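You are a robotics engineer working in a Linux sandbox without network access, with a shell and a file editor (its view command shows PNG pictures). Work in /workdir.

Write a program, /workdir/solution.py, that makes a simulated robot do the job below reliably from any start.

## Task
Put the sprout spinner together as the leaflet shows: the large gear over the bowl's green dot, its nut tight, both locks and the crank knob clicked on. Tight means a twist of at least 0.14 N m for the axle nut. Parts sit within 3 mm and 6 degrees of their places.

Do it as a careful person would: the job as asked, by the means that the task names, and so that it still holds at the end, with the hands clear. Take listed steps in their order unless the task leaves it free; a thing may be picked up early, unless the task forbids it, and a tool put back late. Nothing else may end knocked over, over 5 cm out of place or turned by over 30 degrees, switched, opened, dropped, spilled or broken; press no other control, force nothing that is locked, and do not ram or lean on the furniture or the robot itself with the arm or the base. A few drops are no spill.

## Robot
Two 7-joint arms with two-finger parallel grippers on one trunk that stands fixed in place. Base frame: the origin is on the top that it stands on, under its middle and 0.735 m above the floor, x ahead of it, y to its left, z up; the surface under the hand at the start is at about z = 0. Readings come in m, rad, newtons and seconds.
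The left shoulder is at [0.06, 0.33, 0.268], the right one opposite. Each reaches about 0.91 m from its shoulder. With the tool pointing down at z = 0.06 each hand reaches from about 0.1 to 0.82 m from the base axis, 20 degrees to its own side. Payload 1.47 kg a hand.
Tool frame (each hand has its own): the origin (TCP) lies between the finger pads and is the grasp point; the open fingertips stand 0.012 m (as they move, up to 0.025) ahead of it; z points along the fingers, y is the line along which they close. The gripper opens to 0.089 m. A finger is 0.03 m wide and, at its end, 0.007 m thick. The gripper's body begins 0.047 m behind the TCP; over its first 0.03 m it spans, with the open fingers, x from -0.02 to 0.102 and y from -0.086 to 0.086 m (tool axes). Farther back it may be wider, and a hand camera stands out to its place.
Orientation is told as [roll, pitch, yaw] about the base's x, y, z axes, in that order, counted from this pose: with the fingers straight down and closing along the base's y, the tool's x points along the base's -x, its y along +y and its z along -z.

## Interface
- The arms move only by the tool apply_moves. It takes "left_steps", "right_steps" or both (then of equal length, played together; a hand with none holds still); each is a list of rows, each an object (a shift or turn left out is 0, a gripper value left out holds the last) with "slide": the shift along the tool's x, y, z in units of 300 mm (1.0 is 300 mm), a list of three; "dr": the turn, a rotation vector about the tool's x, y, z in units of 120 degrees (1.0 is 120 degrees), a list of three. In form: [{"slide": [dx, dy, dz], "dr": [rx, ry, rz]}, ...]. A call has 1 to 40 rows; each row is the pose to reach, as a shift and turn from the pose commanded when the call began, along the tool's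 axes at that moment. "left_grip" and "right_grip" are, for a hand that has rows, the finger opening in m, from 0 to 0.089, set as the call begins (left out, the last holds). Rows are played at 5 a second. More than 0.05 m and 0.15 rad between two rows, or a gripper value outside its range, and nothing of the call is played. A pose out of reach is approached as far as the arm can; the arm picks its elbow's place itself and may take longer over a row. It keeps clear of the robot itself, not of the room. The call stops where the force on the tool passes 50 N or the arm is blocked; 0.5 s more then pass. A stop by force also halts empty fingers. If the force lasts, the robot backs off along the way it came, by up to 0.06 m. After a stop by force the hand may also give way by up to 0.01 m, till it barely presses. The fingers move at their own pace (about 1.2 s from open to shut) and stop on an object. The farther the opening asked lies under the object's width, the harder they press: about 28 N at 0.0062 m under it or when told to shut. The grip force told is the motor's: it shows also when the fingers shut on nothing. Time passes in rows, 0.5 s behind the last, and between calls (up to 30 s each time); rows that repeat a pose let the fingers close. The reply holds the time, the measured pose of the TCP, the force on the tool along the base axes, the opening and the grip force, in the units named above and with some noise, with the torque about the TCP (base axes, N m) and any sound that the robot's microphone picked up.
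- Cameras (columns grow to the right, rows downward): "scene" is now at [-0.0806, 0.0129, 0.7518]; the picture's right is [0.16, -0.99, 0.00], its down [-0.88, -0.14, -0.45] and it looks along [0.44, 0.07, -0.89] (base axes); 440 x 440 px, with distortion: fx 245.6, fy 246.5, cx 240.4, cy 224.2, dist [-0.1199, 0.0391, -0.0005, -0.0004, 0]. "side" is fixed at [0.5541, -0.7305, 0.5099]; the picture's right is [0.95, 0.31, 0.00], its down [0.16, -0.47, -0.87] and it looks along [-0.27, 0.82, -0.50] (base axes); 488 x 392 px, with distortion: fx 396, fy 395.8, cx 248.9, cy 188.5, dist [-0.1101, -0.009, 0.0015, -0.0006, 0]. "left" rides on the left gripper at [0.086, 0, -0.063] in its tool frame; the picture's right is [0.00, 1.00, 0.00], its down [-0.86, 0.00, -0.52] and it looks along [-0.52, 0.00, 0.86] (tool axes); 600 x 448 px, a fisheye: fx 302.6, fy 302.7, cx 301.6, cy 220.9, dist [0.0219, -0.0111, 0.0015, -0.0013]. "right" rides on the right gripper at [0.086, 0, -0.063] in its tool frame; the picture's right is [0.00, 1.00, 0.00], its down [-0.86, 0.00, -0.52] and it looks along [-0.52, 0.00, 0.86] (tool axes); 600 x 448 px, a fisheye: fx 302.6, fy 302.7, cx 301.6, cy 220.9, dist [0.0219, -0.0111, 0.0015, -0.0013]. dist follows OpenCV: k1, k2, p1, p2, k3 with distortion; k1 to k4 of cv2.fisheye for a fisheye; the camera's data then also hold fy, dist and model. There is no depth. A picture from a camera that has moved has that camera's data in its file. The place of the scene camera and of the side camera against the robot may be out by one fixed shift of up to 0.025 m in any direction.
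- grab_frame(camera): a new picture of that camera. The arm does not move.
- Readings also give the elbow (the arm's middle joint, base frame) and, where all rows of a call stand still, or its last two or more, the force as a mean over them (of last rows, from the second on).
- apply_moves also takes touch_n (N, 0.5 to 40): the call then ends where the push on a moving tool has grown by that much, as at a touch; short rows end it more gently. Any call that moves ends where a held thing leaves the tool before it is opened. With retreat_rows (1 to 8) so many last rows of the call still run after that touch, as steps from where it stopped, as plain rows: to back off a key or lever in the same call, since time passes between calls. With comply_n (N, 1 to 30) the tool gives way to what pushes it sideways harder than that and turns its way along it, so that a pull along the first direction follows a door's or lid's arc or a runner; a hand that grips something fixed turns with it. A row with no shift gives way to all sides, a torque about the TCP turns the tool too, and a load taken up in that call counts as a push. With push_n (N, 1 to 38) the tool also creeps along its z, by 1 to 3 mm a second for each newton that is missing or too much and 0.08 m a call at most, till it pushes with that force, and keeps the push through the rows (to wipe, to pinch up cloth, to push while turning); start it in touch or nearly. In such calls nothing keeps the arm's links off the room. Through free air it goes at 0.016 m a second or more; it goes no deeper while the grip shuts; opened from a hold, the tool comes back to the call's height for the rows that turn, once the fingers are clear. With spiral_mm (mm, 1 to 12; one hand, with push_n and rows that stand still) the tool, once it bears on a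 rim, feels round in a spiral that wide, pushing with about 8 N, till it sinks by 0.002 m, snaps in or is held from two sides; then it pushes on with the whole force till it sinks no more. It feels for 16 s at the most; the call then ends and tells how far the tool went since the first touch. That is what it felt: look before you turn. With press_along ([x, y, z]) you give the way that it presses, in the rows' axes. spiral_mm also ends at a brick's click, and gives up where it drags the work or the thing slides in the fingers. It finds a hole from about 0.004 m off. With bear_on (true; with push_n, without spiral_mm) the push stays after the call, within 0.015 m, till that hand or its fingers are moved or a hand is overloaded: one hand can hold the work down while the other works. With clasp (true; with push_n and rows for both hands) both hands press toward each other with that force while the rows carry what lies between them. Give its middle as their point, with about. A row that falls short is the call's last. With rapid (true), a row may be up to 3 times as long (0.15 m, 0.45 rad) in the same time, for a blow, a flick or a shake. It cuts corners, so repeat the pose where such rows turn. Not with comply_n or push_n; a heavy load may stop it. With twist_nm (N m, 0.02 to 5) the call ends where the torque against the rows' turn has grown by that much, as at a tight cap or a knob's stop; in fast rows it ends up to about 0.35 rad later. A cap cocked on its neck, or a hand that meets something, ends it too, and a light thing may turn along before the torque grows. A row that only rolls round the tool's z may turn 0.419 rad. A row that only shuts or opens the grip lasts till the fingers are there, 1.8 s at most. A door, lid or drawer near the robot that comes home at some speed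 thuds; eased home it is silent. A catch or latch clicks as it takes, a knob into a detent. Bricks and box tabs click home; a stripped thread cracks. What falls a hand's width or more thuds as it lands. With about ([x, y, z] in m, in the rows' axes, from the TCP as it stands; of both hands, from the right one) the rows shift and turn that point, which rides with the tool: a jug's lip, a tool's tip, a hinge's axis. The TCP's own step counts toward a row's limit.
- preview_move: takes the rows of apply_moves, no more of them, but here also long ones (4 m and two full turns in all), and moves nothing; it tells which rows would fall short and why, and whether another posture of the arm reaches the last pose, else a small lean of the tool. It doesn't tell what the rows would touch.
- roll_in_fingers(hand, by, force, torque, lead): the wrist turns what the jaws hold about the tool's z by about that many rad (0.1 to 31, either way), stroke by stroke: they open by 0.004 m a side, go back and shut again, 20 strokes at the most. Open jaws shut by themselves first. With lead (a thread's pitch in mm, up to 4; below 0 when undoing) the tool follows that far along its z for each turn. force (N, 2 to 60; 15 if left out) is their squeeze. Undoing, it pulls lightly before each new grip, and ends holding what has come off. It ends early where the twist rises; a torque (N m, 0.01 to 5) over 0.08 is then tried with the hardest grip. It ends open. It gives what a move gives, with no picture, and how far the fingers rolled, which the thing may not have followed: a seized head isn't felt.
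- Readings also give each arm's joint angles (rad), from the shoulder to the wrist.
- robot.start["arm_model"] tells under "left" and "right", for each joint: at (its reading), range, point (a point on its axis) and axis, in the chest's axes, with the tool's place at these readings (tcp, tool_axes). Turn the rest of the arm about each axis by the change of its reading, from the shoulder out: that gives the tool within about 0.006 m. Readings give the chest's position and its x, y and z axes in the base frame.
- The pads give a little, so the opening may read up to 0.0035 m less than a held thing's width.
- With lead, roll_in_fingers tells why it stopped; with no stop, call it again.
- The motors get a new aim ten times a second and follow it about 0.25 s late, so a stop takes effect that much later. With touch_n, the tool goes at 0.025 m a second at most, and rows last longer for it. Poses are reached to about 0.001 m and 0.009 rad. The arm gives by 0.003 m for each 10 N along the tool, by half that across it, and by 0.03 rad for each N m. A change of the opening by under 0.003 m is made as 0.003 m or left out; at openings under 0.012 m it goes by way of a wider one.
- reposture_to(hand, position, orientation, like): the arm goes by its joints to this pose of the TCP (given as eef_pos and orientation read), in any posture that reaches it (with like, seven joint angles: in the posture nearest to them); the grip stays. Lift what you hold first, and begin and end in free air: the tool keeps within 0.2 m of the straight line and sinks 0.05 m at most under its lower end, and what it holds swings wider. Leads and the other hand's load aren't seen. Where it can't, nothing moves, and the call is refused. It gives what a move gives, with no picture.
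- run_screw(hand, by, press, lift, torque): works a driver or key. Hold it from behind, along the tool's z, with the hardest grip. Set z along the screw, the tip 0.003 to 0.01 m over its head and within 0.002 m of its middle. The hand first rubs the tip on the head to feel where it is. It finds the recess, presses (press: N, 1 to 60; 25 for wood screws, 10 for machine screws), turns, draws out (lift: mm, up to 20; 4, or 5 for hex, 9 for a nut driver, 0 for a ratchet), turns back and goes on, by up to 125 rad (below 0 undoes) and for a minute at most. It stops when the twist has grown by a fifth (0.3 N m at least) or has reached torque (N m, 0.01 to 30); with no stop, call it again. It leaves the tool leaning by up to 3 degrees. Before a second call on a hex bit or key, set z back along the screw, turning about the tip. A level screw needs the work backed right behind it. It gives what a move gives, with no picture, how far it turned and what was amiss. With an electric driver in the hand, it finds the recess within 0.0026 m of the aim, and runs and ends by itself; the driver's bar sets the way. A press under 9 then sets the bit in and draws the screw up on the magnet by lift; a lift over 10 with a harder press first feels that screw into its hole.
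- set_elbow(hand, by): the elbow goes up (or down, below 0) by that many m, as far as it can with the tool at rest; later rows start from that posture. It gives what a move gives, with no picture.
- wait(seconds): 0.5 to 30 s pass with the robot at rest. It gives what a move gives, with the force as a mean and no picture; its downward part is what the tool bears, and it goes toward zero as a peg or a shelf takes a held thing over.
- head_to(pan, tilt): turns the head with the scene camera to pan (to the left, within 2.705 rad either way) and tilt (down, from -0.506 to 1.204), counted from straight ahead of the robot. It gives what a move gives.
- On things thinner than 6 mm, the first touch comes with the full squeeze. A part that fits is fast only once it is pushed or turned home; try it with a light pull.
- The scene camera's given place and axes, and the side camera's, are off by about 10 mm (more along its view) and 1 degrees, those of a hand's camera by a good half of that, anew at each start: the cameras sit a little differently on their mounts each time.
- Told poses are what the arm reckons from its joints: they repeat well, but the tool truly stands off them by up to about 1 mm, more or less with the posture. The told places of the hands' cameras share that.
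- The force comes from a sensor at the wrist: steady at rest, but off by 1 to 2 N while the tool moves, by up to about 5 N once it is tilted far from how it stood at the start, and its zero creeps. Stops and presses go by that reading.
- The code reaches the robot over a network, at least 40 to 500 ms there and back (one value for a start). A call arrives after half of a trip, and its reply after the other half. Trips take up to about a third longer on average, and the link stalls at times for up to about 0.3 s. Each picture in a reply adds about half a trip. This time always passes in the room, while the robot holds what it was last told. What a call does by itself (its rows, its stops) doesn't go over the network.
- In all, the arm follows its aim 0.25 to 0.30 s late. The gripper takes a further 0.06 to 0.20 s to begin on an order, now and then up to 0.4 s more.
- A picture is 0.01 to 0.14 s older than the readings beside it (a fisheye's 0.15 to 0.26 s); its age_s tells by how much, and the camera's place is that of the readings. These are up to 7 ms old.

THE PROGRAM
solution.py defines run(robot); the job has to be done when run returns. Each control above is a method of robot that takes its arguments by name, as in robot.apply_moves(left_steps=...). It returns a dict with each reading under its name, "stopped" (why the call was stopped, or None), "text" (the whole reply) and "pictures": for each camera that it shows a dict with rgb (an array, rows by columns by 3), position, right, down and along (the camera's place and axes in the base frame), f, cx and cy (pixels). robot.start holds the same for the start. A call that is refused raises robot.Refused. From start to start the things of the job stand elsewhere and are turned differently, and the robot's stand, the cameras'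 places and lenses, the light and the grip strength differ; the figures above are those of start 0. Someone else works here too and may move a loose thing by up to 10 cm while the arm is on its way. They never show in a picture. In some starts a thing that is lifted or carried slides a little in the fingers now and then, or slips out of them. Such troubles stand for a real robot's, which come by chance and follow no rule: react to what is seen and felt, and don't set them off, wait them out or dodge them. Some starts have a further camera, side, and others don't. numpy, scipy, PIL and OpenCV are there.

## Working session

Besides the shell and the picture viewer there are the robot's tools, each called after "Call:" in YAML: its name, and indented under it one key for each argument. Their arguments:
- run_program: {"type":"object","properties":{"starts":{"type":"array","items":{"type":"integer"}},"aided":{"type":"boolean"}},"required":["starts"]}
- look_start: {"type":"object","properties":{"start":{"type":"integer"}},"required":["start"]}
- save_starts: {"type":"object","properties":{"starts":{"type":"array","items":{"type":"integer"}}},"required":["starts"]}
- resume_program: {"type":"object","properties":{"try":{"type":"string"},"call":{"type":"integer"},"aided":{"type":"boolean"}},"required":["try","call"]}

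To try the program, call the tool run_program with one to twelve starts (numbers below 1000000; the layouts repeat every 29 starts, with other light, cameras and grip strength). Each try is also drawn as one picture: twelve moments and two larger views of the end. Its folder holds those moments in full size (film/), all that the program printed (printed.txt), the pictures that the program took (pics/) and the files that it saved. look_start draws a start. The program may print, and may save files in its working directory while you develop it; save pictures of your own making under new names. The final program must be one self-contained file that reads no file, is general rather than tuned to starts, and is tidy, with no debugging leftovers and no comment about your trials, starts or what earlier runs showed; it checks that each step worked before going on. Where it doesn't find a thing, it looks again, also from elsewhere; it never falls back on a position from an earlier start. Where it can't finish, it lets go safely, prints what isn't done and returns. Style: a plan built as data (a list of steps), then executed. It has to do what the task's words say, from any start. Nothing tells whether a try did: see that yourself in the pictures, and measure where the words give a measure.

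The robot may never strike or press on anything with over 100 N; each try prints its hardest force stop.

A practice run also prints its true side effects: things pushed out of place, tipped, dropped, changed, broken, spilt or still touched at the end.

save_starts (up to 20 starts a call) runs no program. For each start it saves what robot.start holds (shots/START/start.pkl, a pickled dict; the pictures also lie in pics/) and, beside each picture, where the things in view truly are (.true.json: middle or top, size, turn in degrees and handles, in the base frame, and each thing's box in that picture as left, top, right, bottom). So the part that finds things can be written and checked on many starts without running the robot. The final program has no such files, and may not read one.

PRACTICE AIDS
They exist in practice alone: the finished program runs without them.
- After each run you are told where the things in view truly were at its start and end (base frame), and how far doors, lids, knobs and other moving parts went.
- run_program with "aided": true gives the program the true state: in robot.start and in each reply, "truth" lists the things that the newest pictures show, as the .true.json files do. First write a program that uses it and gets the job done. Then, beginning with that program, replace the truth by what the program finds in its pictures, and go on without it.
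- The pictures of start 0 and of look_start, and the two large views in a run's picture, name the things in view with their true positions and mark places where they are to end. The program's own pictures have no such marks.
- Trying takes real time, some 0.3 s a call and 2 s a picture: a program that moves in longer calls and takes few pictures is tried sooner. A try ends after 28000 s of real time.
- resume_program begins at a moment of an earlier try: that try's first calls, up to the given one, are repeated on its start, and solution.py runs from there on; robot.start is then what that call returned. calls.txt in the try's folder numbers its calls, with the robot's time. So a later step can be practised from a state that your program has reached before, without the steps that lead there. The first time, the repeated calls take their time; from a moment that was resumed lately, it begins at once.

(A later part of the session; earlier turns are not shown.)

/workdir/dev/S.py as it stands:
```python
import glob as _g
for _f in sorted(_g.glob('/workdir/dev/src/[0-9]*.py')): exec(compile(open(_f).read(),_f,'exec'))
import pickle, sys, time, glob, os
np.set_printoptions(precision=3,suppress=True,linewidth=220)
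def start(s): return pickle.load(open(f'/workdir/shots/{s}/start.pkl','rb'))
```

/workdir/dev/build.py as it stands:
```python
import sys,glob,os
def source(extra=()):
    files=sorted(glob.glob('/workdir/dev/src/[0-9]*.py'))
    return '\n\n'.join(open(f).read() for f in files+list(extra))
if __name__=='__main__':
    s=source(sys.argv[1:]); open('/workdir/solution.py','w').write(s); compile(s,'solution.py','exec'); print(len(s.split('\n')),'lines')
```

```bash
cd /workdir; cat dev/src/85_handling.py dev/src/90_plan.py
```

```text
# ---------------------------------------------------------------- handling parts

GUARD_FORCE, LIGHT_PUSH = 6, 4
NUT_TORQUE, NUT_LEAD, NUT_LEAST_TURNS = 0.19, 1.0, 3


@dataclass(frozen=True)
class Seat:
    """Where and how a part is fitted: on which `host`, and `at` which place of it in millimetres.

    `heights` are those of the part's foot above the table, in millimetres: where it clears all that is mounted, where
    it may first touch, and where pushing lightly leaves it. `sweep` is how many degrees it is turned to and fro to
    find its way in. `finish` makes it fast and lets go of it, which takes it down by `travel` more.
    """
    kind: Kind
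    host: Kind
    at: tuple
    heights: tuple
    finish: object
    sweep: float = 0
    travel: float = 0

    @property
    def tolerance(self):
        """How far off its height the part may seem, and still be in and not caught on something."""
        return min((self.heights[1] - self.heights[2]) / 2, 4.5) * MM

    def pose(self, space):
        host = levelled(space.mounted_part(self.host).pose)
        T = host @ shift(np.array([*self.at, self.heights[2]]) * MM - host[2, 3] * Z)
        return meshed(T, space.mounted_part(SMALL_GEAR).pose) if self.kind is LARGE_GEAR else T

    def site(self, space):
        return Site(self.pose(space), (self.heights[0] - self.heights[2]) * MM, self.sweep * DEG, self.finish is screw_tight)


def meshed(large, small):
    """The large gear's pose, turned so that its teeth pass between those of the small one."""
    toward = angle_about(Z, X, place_of(large - small))
    phase = (yaw_of(small) - toward) * SMALL_GEAR.teeth + (yaw_of(large) - toward - math.pi) * LARGE_GEAR.teeth
    return large @ spin(Z, wrap(math.pi - phase) / LARGE_GEAR.teeth)


def pick_up(space, thing, arm, band, tool):
    kind, grip, lift = thing.kind, inverse(thing.pose) @ tool, present_site(space, thing).lift
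    arm.set_fingers(band.ajar)
    space.travel(arm, backed(tool), [tool])
    found = fit(kind, thing.pose, [view_of(space, thing, space.snap(arm))], slack(1, 0.3, 1, 0.5), (4, *FINE))
    if found.quality < 0.2 or length(carry(found.pose, kind.middle) - thing.middle) > 4 * MM:
        raise Trouble(f'the {kind.name} is no longer where it was')
    tool, thing.pose = found.pose @ grip, found.pose
    space.setbacks.append((arm, backed(tool)))
    if arm.feel_to(tool @ shift(-0.012 * Z), 5 * MM, GUARD_FORCE) or arm.feel_to(tool, 2 * MM, GUARD_FORCE):
        raise Trouble(f'the fingers met something on their way to the {kind.name}')
    arm.settle(tool)
    if length(place_of(arm.tool - tool)) > 2.5 * MM:
        raise Trouble(f'the fingers do not get to the {kind.name}')
    arm.set_fingers(0)
    if not -3.5 * MM < arm.gap - band.shut < 3.5 * MM:
        raise Trouble(f'the fingers did not shut on the {kind.name} as they should')
    space.setbacks.pop()
    arm.load, arm.band, arm.hold, arm.grip = thing, band, centred(kind, band, inverse(arm.tool) @ thing.pose), grip
    if arm.feel_to(shift(lift * Z) @ arm.tool, 5 * MM, 2 * GUARD_FORCE):
        raise Trouble(f'the {kind.name} does not lift')


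def centred(kind, band, hold):
    """A part's pose in the tool, as the pads leave it: its band midway between them and flat against them."""
    middle = np.array([*band.at, np.mean(band.z)]) * MM
    flat = unit(axis_of(hold) * [1, 0, 1])
    R = Rotation.from_rotvec(np.cross(axis_of(hold), flat)).as_matrix() @ hold[:3, :3]
    if kind.eared:
        R = turn(flat, wrap(angle_about(flat, R[:, 1], Y), math.pi)) @ R
    return pose(R, carry(hold, middle) * [1, 0, 1] - R @ middle)


def check_hold(arm, view):
    """Corrects the pose of the held part by what the hand's own camera shows of it, by much only on good evidence.

    The part can slide down and swing between the pads, but only a large one shows its swing.
    """
    thing, closing = arm.load, arm.tool[:3, 1]
    axes = np.c_[np.cross(closing, axis_of(thing.pose)), closing, axis_of(thing.pose)]

    def moved(start, aside, down, swing, reaches):
        leeway = np.array([aside, 0.1, down, 0.1, 0.2 if thing.kind.small else swing, 2 if thing.kind.teeth else 1e-3])
        guess = shift(-start * MM * Z) @ thing.pose
        return fit(thing.kind, guess, [view], leeway * np.repeat([MM, DEG], 3), (*reaches, *FINE), axes)

    near = moved(0, 0.7, 0.8, 1, (4,))
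    far = max((moved(start, 1, 4, 4, (12, 8, 5)) for start in ((0, 5, 10) if thing.kind.wide else (0,))),
              key=lambda found: found.quality)
    found = far if far.quality > 1.3 * near.quality else near
    if found.quality > PLAUSIBLE:
        thing.pose, arm.hold = found.pose, inverse(arm.tool) @ found.pose


def placings(space, arm, site):
    """The poses that the held part may have at a site, and a cost for each."""
    kind = arm.load.kind
    frames = alike(kind, site.pose)
    if kind not in (LID, LARGE_GEAR):
        frames = frames @ spin(Z, angle_about(Z, arm.grip[:3, 1], Y))
    return frames, site.costs(space, arm.load, arm.band, [arm], frames @ arm.grip)[0]


def carry_to(space, arm, site):
    """Brings the held part to above a site, and gives the pose that it is to have there."""
    frames, costs = placings(space, arm, site)
    above = shift(site.lift * Z) @ frames @ inverse(arm.hold)
    space.reach_best([(arm, above, costs)], then=lambda tool: [shift(-site.lift * Z) @ tool, backed(tool)])
    return frames[np.argmin([arm.miss(tool) for tool in above])]


def let_go(arm):
    """Opens the fingers a little, draws the hand back along them, and opens them wide."""
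    thing, arm.load = arm.load, None
    arm.set_fingers(arm.band.ajar if thing else min(arm.gap + 12 * MM, WIDEST))
    arm.feel_to(backed(arm.tool), 5 * MM, 2 * GUARD_FORCE)
    arm.set_fingers(WIDEST)


def put_down(space, arm, site):
    target = carry_to(space, arm, site)
    check_hold(arm, space.snap(arm))
    tool = target @ inverse(arm.hold)
    if not arm.feel_to(shift(6 * MM * Z) @ tool, 5 * MM, GUARD_FORCE):
        arm.feel_to(shift(-4 * MM * Z) @ tool, 0.8 * MM, 2)
    let_go(arm)


def move_spinner(space, T):
    """Slides and turns all that is mounted so that the spinner's body comes to a pose, or to that pose turned round."""
    body = spinner_body(space).pose
    motion = shift(place_of(T - body) * [1, 1, 0]) @ about(place_of(body), spin(Z, wrap(yaw_of(T) - yaw_of(body), math.pi)))
    for thing in space.mounted:
        thing.pose = motion @ thing.pose


def spinner_body(space):
    """The part to know the spinner's place by: its lid if that is on, and else its bowl."""
    return [thing for thing in space.mounted if thing.kind.eared][-1]


def check_spinner(space, view):
    """Tells whether a view shows the spinner where it was, and corrects its place a little, the more the steeper the view."""
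    body = spinner_body(space)
    found = fit(body.kind, body.pose, [view_of(space, body, view)], slack(1.5, 0.7, 0.1, 0.5), (5, *FINE))
    change = untwist(inverse(body.pose) @ found.pose)
    if found.quality < LIKELY or found.share_seen < 0.1 or length(change[:2]) > 3.5 * MM:
        return False
    trust = 0.7 * ramp(unit(view.eye - carry(body.pose, body.kind.rings[0].centre))[2], 0.25, 0.6)
    move_spinner(space, body.pose @ twist(trust * change))
    return True


def find_spinner(space):
    """Finds the spinner anew with a free hand."""
    body, top = spinner_body(space), [thing for thing in space.mounted if thing.kind.wide][-1]
    for search in (False, True, True):
        if search:
            view, centre = look_at(space, top.middle, 0.36, from_above, top), top.middle
            for _, place in sightings(top.kind, [view], centre - 0.2, centre + 0.2, top.pose[2, 3] + top.kind.rings[0].z * MM)[:1]:
                move_spinner(space, shift(place - centre) @ body.pose)
        views = [view_of(space, body, view) for view in look_twice(space, body)]
        found = refine(body.kind, scan(body.kind, [body.pose], views, 2.5 * MM), views, slack(3, 0.1, 0.1, 10))
        if found.quality > PLAUSIBLE:
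            return move_spinner(space, found.pose)
    raise Trouble('the spinner is not in sight')


def find_crank_pin(space):
    """Sets the turn of the large gear from pictures that show its crank pin beyond doubt."""
    gear, views = space.mounted_part(LARGE_GEAR), []
    for lean in (0.15, 0, 0.35, -0.3):
        view = look_at(space, carry(gear.pose, np.r_[CRANK, 21] * MM), 0.16, from_near(Z + lean * gear.pose[:3, 0]), gear)
        views.append(view_of(space, gear, view))
        found = refine(LARGE_GEAR, gear.pose, views, slack(1, 0.5, 0.5, 5), rough=False)
        if found.quality < PLAUSIBLE:
            find_spinner(space)
            views.clear()
            continue
        second, best = np.sort(mark_evidence(LARGE_GEAR, found.pose, views)[1])[-2:]
        if best > max(1.5, 1.4 * second):
            gear.pose = levelled(found.pose)
            return
    if not space.on_spinner(next_part(space, KNOB)):
        raise Trouble('the crank pin does not show')


def slide_on(arm, seat, target):
    """Lowers the held part onto its seat, feeling for the way in where it does not go by itself; False if there is none."""
    def tool_at(height):
        return shift(Z * (height - target[2, 3])) @ target @ inverse(arm.hold)

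    def short():
        return arm.load.pose[2, 3] - target[2, 3]

    def turn_to(angle):
        now = angle_about(Z, tool_at(0)[:3, 1], arm.tool[:3, 1])
        arm.press(LIGHT_PUSH, list(about(place_of(target), spin(Z, np.linspace(0, angle - now, 11)[1:])) @ arm.tool))

    ready = tool_at(seat.heights[1] * MM + 4 * MM)
    arm.go(tool_at(arm.load.pose[2, 3]))
    if arm.feel_to(ready, 5 * MM, GUARD_FORCE):
        return False
    arm.settle(ready)
    arm.feel_to(tool_at(target[2, 3] - MM), MM, 3)
    turning = [functools.partial(turn_to, share * seat.sweep * DEG) for share in (0.5, 1, 0.3, -0.4, -1, 0) if seat.kind.teeth]
    spiral = functools.partial(arm.press, 10, spiral_mm=4)
    for tactic in [functools.partial(arm.press, LIGHT_PUSH), *turning, spiral, *turning]:
        before = short()
        tactic()
        while -7 * MM < short() < before - 1.5 * MM:
            before = short()
            arm.press(LIGHT_PUSH)
        if short() < seat.tolerance:
            return short() > -7 * MM
    return False


def rest(space, arm):
    arm.press(8)
    let_go(arm)


def push_till_click(space, arm, thing, forces):
    """Pushes ever harder till one more part has clicked on. The push leans toward the arm's base, since the arm gives
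    outward, and toward the middle of the bowl, which would else tip."""
    outward = (thing.middle - space.mounted[0].middle) * [1, 1, 0]
    lean = 0.2 * arm.tool[2, 2] * unit((thing.middle - arm.base) * [1, 1, 0]) - 0.15 * unit(outward) * ramp(length(outward), 0.06, 0.09)
    before = space.link.clicks
    for force in forces:
        if space.link.clicks <= before:
            arm.press(force, lean=lean)


def push_with_fingertips(space, thing):
    tools = pose(turn(Z, circle(24)) @ FINGERS_DOWN, carry(thing.pose, thing.kind.height * Z) + (fingertip(0) + 0.035) * Z)
    arm = space.reach_best([(arm, tools, 0) for arm in space.arms], then=lambda tool: [shift(-0.035 * Z) @ tool])
    start = min(tools, key=arm.miss)
    arm.set_fingers(0)
    arm.settle(start)
    if arm.feel_to(shift(-0.04 * Z) @ start, 2 * MM, 3):
        push_till_click(space, arm, thing, (18, 25, 33))
    arm.go(start)
    arm.set_fingers(WIDEST)


def click(space, arm):
    """Pushes the part home: in the grip, and then with the shut fingertips on its top if it is not fast."""
    thing, wanted = arm.load, space.clicks_wanted + 1
    if space.link.clicks < wanted:
        push_till_click(space, arm, thing, (14, 18, 22))
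    let_go(arm)
    for _ in range(2):
        if space.link.clicks < wanted:
            push_with_fingertips(space, thing)
    if space.link.clicks < wanted:
        raise Trouble(f'the {thing.kind.name} does not click')


def secure(space):
    """Clicks on again any part that was heard to pop off."""
    for thing in [thing for thing in space.mounted if thing.kind in CLICKING] * 2:
        if space.link.clicks < space.clicks_wanted:
            push_with_fingertips(space, thing)
    if space.link.clicks < space.clicks_wanted:
        raise Trouble('a part that was clicked on has come loose')


def screw_tight(space, arm):
    """Turns the nut down till it takes the torque. One that binds within its first turns is undone again."""
    arm.load, rolled = None, 0
    for _ in range(4):
        text = arm.command('roll_in_fingers', hand=arm.name, by=25, lead=NUT_LEAD, torque=NUT_TORQUE)['text']
        rolled += float(re.search(r'fingers rolled: *([-\d.]+)', text)[1])
        if 'rose to the torque' in text and rolled > NUT_LEAST_TURNS * 2 * math.pi:
            return let_go(arm)
    arm.command('roll_in_fingers', hand=arm.name, by=-min(rolled + 3, 25), lead=-NUT_LEAD)
    raise Trouble('the nut does not screw down tight')


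def seated_fit(space, thing):
    """The fit of a mounted part in new pictures, which is higher up if the part has caught on something."""
    views = [view_of(space, thing, view) for view in look_twice(space, thing)]
    found = refine(thing.kind, thing.pose, views, slack(1, 0.7, 0.5, 5), rough=False)
    raised = max((refine(thing.kind, shift(height * MM * Z) @ thing.pose, views, slack(1.5, 2, 2, 5), rough=False)
                  for height in (6, 10, 14, 19)), key=lambda other: other.quality)
    return raised if raised.quality > max(1.25 * found.quality, PLAUSIBLE) else found


def inspect(space, thing, dragged):
    """Looks whether a part that counts as mounted sits in its place, and makes it a loose part again if not."""
    for searched in (dragged, True):
        if searched:
            with contextlib.suppress(Trouble):
                find_spinner(space)
        found = seated_fit(space, thing)
        if found.quality > 0.2 and length(place_of(found.pose - thing.pose)) < 3.5 * MM:
            if thing.kind.eared:
                move_spinner(space, found.pose)
            thing.pose = pose(turn(Z, yaw_of(found.pose)), place_of(thing.pose))
            return
    space.mounted.remove(thing)
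    thing.pose, thing.fallen = (found.pose, False) if found.quality > PLAUSIBLE else (thing.pose, True)
    raise Trouble(f'the {thing.kind.name} does not sit in its place')


def fetch(space, seat):
    """Gets a part into a hand with a grip that suits its seat, by way of the table where it needs a new grip."""
    thing = next_part(space, seat.kind, place_of(seat.pose(space)))
    thing.tries -= 1
    for _ in range(4):
        locate(space, thing)
        seat_site = seat.site(space)
        arm, band, tool, site = next_move(space, thing, seat_site)
        pick_up(space, thing, arm, band, tool)
        if site is seat_site:
            return arm
        put_down(space, arm, site)
    raise Trouble(f'the {seat.kind.name} was put down too often')


def aim(space, arm, seat):
    """Brings the held part to above its seat, checks on both, and gives the pose that the part is to have."""
    for searched in (False, True):
        target = inverse(seat.pose(space)) @ carry_to(space, arm, seat.site(space))
        view = space.snap(arm)
        check_hold(arm, view)
        if check_spinner(space, view) or searched:
            return seat.pose(space) @ target
        find_spinner(space)


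def lift_clear(arm):
    arm.feel_to(shift(max(0.135 - arm.load.bottom, 0.01) * Z) @ arm.tool, 5 * MM, 2 * GUARD_FORCE)


def mount(space, seat):
    """Brings a part to its seat, fits it and checks it: by sight, unless its click or its torque has told."""
    secure(space)
    if seat.kind is KNOB:
        find_crank_pin(space)
    arm = fetch(space, seat)
    thing = arm.load
    for last in (False, True):
        target = aim(space, arm, seat)
        if slide_on(arm, seat, target):
            break
        lift_clear(arm)
        if last:
            raise Trouble(f'the {seat.kind.name} does not go onto its seat')
    drag = place_of(thing.pose - target) * [1, 1, 0]
    dragged = length(drag) > 2.5 * MM
    if dragged and seat.host is not LARGE_GEAR:
        move_spinner(space, shift(drag) @ spinner_body(space).pose)
    seat.finish(space, arm)
    thing.pose = pose(turn(Z, yaw_of(thing.pose)), place_of(seat.pose(space)) - seat.travel * MM * Z)
    space.mounted.append(thing)
    if seat.finish is rest:
        inspect(space, thing, dragged)
    elif dragged:
        with contextlib.suppress(Trouble):
            find_spinner(space)


def withdraw(space):
    """Takes both hands well away from the spinner."""
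    secure(space)
    for arm in space.arms:
        if not space.make_way(arm, np.array([[*space.mounted[0].middle, 0.16]])):
            print(f'The {arm.name} hand stays near the spinner.')


def recover(space):
    """Leaves both hands empty and clear, with what they held lying on the table."""
    for arm in space.arms:
        if arm.load:
            lift_clear(arm)
            put_down(space, arm, min(resting_sites(space, arm.load),
                                     key=lambda site: placings(space, arm, site)[1].min() + 2 * tilt_of(site.pose)))
        elif space.room and arm.gap < WIDEST - 4 * MM:
            let_go(arm)


def give_up(space):
    """Sets down whatever is still held: on a free spot or else straight below."""
        recover(space)
    for arm in space.arms:
        if arm.load:
            with contextlib.suppress(Trouble):
                arm.feel_to(shift(-arm.load.bottom * Z) @ arm.tool, 3 * MM, 3)
                let_go(arm)
# ---------------------------------------------------------------- the plan

ATTEMPTS = 10


@dataclass(frozen=True)
class Step:
    text: str
    action: object
    arguments: tuple = ()


def fitting(text, *seat, **more):
    return Step(text, mount, (Seat(*seat, **more),))


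PLAN = [
    Step('look over the table', first_look),
    Step('calibrate the hand cameras', calibrate_cameras),
    Step('find the bowl and its green dot', find_green_dot),
    fitting('basket onto the centre pin', BASKET, BOWL, (0, 0), (120, 24, 10), rest),
    fitting('drive disc onto the basket', DISC, BOWL, (0, 0), (120, 71, 64), rest),
    fitting('lid on, its axle over the green dot', LID, BOWL, (0, 0), (130, 110, 85.6), rest),
    fitting('click the first lock on', LOCK, LID, EARS[0], (125, 103, 92), click, travel=1.5),
    fitting('click the second lock on', LOCK, LID, EARS[1], (125, 103, 92), click, travel=1.5),
    fitting('small gear onto the shaft', SMALL_GEAR, LID, (0, 0), (132, 110, 90), rest, sweep=35),
    fitting('large gear onto the axle', LARGE_GEAR, LID, AXLE, (135, 115, 90), rest, sweep=8),
    fitting('screw the nut tight', NUT, LID, AXLE, (135, 115, 111), screw_tight, sweep=45, travel=6.5),
    fitting('click the knob onto the crank pin', KNOB, LARGE_GEAR, CRANK, (155, 111, 99.5), click, travel=1.5),
    Step('take the hands clear', withdraw),
]


def carry_out(space, step):
    """Tries a step, clearing up after each failure and searching for what is lost. Tells whether it was done."""
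    for space.failures in range(ATTEMPTS):
        try:
            recover(space)
            search_table(space)
            step.action(space, *step.arguments)
            return True
        except Exception as trouble:
            print(f'{step.text}: {trouble}')
    return False


def run(robot):
    space = Workspace(robot)
    for index, step in enumerate(PLAN):
        if not carry_out(space, step):
            give_up(space)
            print('Not done:', '; '.join(step.text for step in PLAN[index:]))
            return
    print('The spinner is put together.')
```

```bash
cd /workdir/dev; FLIP=1 timeout 550 python t40.py 0 5 9 2>&1 | cut -c1-900
```

```text
/workdir/dev/src/70_motion.py:42: UserWarning: Gimbal lock detected. Setting third angle to zero since it is not possible to uniquely determine all angles.
  reply = getattr(self.robot, control)(**arguments)
0 sim 557 cpu 105 baske:l a7 u-1 d5 t8 | drive:l a-0 u0 d12 t0 | lid:l a-0 u0 d11 t0 | lock:r a-30 u10 d5 t30 | lock:l a-30 u11 d2 t30 | small:l* a150 u-3 d3 t30 RELAY112 [21s] | small:l* a-60 u-7 d6 t52 RELAY45 [19s] | small:r a-15 u-5 d4 t15 | large:l a-173 u-1 d6 t4 RELAY169 [14s] | large:r a135 u10 d5 t34 RELAY72 [12s] | large:r a-0 u0 d1 t0 | nut:r a0 u-0 d12 t0 | knob:r a-120 u9 d4 t30 RELAY90 [9s] | knob:l a-90 u-0 d5 t0 setbacks 0
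5 sim 488 cpu 83 baske:l a7 u-1 d5 t7 | drive:r a-38 u-0 d10 t37 | lid:r a-0 u-0 d11 t0 | lock:r a-30 u11 d2 t30 | lock:r a0 u-0 d6 t0 | small:r* a-120 u-7 d7 t60 RELAY112 [25s] | small:l* a-60 u-7 d6 t52 RELAY45 [23s] | small:l a-15 u-5 d4 t15 | large:r a158 u11 d4 t32 RELAY169 [10s] | large:r a135 u0 d8 t33 RELAY72 [9s] | large:r a-0 u0 d1 t0 | nut:r a-0 u0 d12 t0 | knob:r a75 u7 d3 t18 setbacks 0
9 sim 488 cpu 72 baske:r a8 u-1 d4 t6 | drive:l a-8 u0 d12 t7 | lid:r a0 u-0 d11 t0 | lock:r a-15 u0 d2 t15 | lock:l a30 u-11 d2 t33 | small:l* a-135 u-0 d3 t45 RELAY112 [21s] | small:l* a-60 u-7 d6 t52 RELAY45 [23s] | small:l a15 u5 d5 t15 | large:r a135 u11 d3 t33 RELAY72 [9s] | large:r a-15 u12 d2 t15 | nut:r a-30 u-0 d7 t30 RELAY0 [5s] | nut:l a-0 u0 d12 t0 | knob:r a-30 u-11 d2 t60 setbacks 0
```

```bash
cd /workdir; python dev/build.py dev/rec.py dev/dbg.py; cp -r dev/src dev/src_026; wc -l solution.py; cat dev/dbg.py | head -150
```

```text
2479 lines
2478 solution.py
# ---- practice only: tracing
_R = None
_NAMES = {'bowl': 'spinner bowl', 'basket': 'spinner basket', 'drive disc': 'drive disc', 'lid': 'spinner lid', 'small gear': 'small gear',
          'large gear': 'large gear', 'lock': 'lid lock', 'nut': 'axle nut', 'knob': 'black crank knob'}
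_truth = {}
def _vs(thing, T=None):
    T = thing.pose if T is None else T
    mid = carry(T, thing.kind.middle); s = f'{thing.kind.name} mid{np.round(mid * 1000, 1).tolist()} tilt {tilt_of(T) / DEG:.1f} yaw {yaw_of(T) / DEG:.1f}'
    c = [t for t in _truth.get('t', []) if t['name'].startswith(_NAMES.get(thing.kind.name, '?'))]
    if c:
        t = min(c, key=lambda t: length(np.array(t.get('centre', t.get('middle', [9, 9, 9]))) - mid))
        if 'centre' in t: s += f" ERR{np.round((carry(T, Z * (thing.kind.skin[:, 2].max() / 2)) - t['centre']) * 1000, 1).tolist()} ttilt {t.get('tilt', 0)} tyaw {t.get('yaw')}"
    return s
def _trace(name, after=None, owner=None):
    f = getattr(owner, name) if owner else globals()[name]
    def g(*a, **k):
        old = _R.tag; _R.tag = name if not owner else old; t0 = _time.process_time()
        if not owner: log(f'> {name}', *[x.kind.name for x in a if hasattr(x, 'kind')], *[x.name for x in a if isinstance(x, Arm)])
        try: r = f(*a, **k)
        except Trouble as e:
            log(f'< {name} TROUBLE {e}'); raise
        finally: _R.tag = old
        if after: log(f'< {name} cpu {_time.process_time() - t0:.1f}', after(r, *a, **k))
        return r
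    g.__name__ = name
    if owner: setattr(owner, name, g)
    else: globals()[name] = g
    return g
def _grip(r, space, thing, seat):
    arm, band, tool, site = r; g = inverse(thing.pose) @ tool; k = thing.kind
    c = carry(inverse(g), np.array([*band.at, np.mean(band.z)]) * MM)
    return (f"{arm.name} {'SPARE ' * k.bands.index(band)}a{math.atan2(-(g[:3, 2] @ np.cross(g[:3, 1], Z)), -g[2, 2]) / DEG:.0f} u{c[0] * 1000:.0f} d{(fingertip(band.shut) - c[2]) * 1000:.1f} "
            f"t{tilt_of(tool @ spin(X, math.pi)) / DEG:.0f} " + ('SEAT' if site is seat else f'RELAY{tilt_of(site.pose) / DEG:.0f} {np.round(place_of(site.pose), 3).tolist()}'))
_fits = []
_fit0 = fit
def fit(*a, **k):
    r = _fit0(*a, **k); _fits.append(r); del _fits[:-9]; return r
def _last(): return f'q {_fits[-1].quality:.2f} seen {_fits[-1].share_seen:.2f}'
_refine0 = refine
def refine(kind, T, views, leeway, **k):
    r = _refine0(kind, T, views, leeway, **k)
    if _R.tag in ('inspect', 'find_spinner', 'find_crank_pin') and (_R.tag != 'inspect' or leeway[2] < MM): log(f'   refine q {r.quality:.2f} seen {r.share_seen:.2f}', _vs(Thing(kind, r.pose)))
    return r
_hold0 = check_hold
def check_hold(arm, view):
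    h0 = arm.hold; _fits.clear(); _hold0(arm, view); d = untwist(inverse(h0) @ arm.hold)
    log('< check_hold', f'q {_fits[0].quality:.2f} seen {_fits[0].share_seen:.2f} far {max(f.quality for f in _fits[1:]):.2f}', 'change', np.round(np.r_[d[:3] * 1000, d[3:] / DEG], 1).tolist(), _vs(arm.load))
_marks0 = mark_evidence
def mark_evidence(kind, T, views):
    r = _marks0(kind, T, views)
    if _R.tag == 'find_crank_pin': log('   marks', np.round(np.sort(r[1])[-3:], 2).tolist())
    return r
_snap0 = Workspace.snap
def _snap(space, arm):
    _R.state = lambda: {'parts': [(t.kind.name, t.pose) for t in space.parts], 'mounted': [space.parts.index(t) for t in space.mounted],
                        'boards': [(b.kind.solids[0].core, b.pose) for b in space.boards],
                        'loads': [(space.parts.index(a.load) if a.load else None, a.hold) for a in space.arms],
                        'offsets': [a.camera.offset for a in space.arms], 'fallen': [t.fallen for t in space.parts]}
    return _snap0(space, arm)
Workspace.snap = _snap
_trace('chart_table', lambda r, space: ''.join('\n     ' + _vs(t) for t in space.parts))
_trace('calibrate', lambda r, space, arm, bowl: f'{np.round(untwist(arm.camera.mount) * 1000, 1).tolist()}')
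_trace('locate', lambda r, space, thing: _vs(thing))
_trace('best_nearby', lambda r, space, thing, views: f'q {r.quality:.2f} ' + _vs(thing, r.pose))
_trace('next_move', _grip)
_trace('pick_up', lambda r, space, thing, arm, band, tool: _last() + ' ' + _vs(thing))
_trace('check_spinner', lambda r, space, view: f'{r} ' + _last() + ' ' + _vs(spinner_body(space), _fits[-1].pose))
_trace('find_crank_pin', lambda r, space: _vs(space.mounted_part(LARGE_GEAR)))
_trace('calibrate_cameras', lambda r, space: f'{np.round(space.arms[0].camera.offset * 1000, 2).tolist()}')
_trace('inspect', lambda r, space, thing, seat: _vs(thing))
_trace('slide_on', lambda r, arm, seat, target: f'{r} short {(arm.load.pose[2, 3] - target[2, 3]) * 1000:.1f} off {np.round(place_of(arm.load.pose - target)[:2] * 1000, 1).tolist()}')
for _n in ('put_down', 'carry_to', 'let_go', 'find_spinner', 'find_open_end', 'photograph_table', 'push_with_fingertips', 'lift_clear', 'give_up', 'recognise_aloft'): _trace(_n)
_trace('travel', owner=Workspace)
_carry_out0 = carry_out
class _P(_pickle.Pickler):
    def persistent_id(self, o):
        if isinstance(o, Kind) and o.name != 'board': return o.name
        if isinstance(o, Recorder): return 'robot'
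class _U(_pickle.Unpickler):
    def persistent_load(self, i): return _R if i == 'robot' else next(k for k in (*PARTS, POLE, FLANGE) if k.name == i)
    def find_class(self, m, n): return globals()[n] if n in ('Workspace', 'Link', 'Arm', 'Chain', 'Camera', 'Thing', 'Kind', 'Solid', 'Room', 'View') else super().find_class(m, n)
def carry_out(space, step):
    i = PLAN.index(step); log(f'=== STEP {i} {step.text} call {_R.n} t={space.link.reading["time"]:.0f}'); _R.tag = step.action.__name__
    if i >= 3:
        try:
            keep = space.overview, space.link.reading, space.room.field
            space.overview, space.link.reading, space.room.field = [], {k: v for k, v in keep[1].items() if k != 'pictures'}, None
            _P(open(f'step{i}.pkl', 'wb')).dump(space)
        except Exception as e: log('checkpoint failed', e)
        space.overview, space.link.reading, space.room.field = keep
    return _carry_out0(space, step)
def print(*a):
    import sys, traceback
    log('PRINT', *a); _builtins.print(*a); e = sys.exc_info()[1]
    if e is not None and not isinstance(e, Trouble): log('CRASH', traceback.format_exc()); _builtins.print('CRASH', traceback.format_exc(limit=-2))
PLAN = [Step(s.text, globals()[s.action.__name__] if s.action.__name__ != 'g' else s.action, s.arguments) for s in PLAN]
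_run0 = run
def run(robot):
    global _R, PLAN
    import sys, types, traceback
    m = types.ModuleType(__name__); m.__dict__.update(globals()); sys.modules.setdefault(__name__, m)
    _R = Recorder(robot); _R.on_truth = lambda t: _truth.update(t=t)
    _pickle.dump(robot.start, open('start.pkl', 'wb'))
    try:
        if 'RESUME' not in globals(): return _run0(_R)
        space = _U(open(RESUME[0], 'rb')).load(); space.link.reading = robot.start
        space.room.field = (ndimage.distance_transform_edt(space.room.heights[..., None] <= np.arange(0, TALLEST + 0.2, CELL)) - 0.5) * CELL
        for step in PLAN[RESUME[1]:RESUME[2]]:
            if not carry_out(space, step): return print('not done')
    except Exception:
        log(traceback.format_exc()); _builtins.print(traceback.format_exc(limit=-3))
    finally: log(f'=== END t={_R.last["time"]:.0f} wall {_time.time() - _R.t0:.0f}')
```

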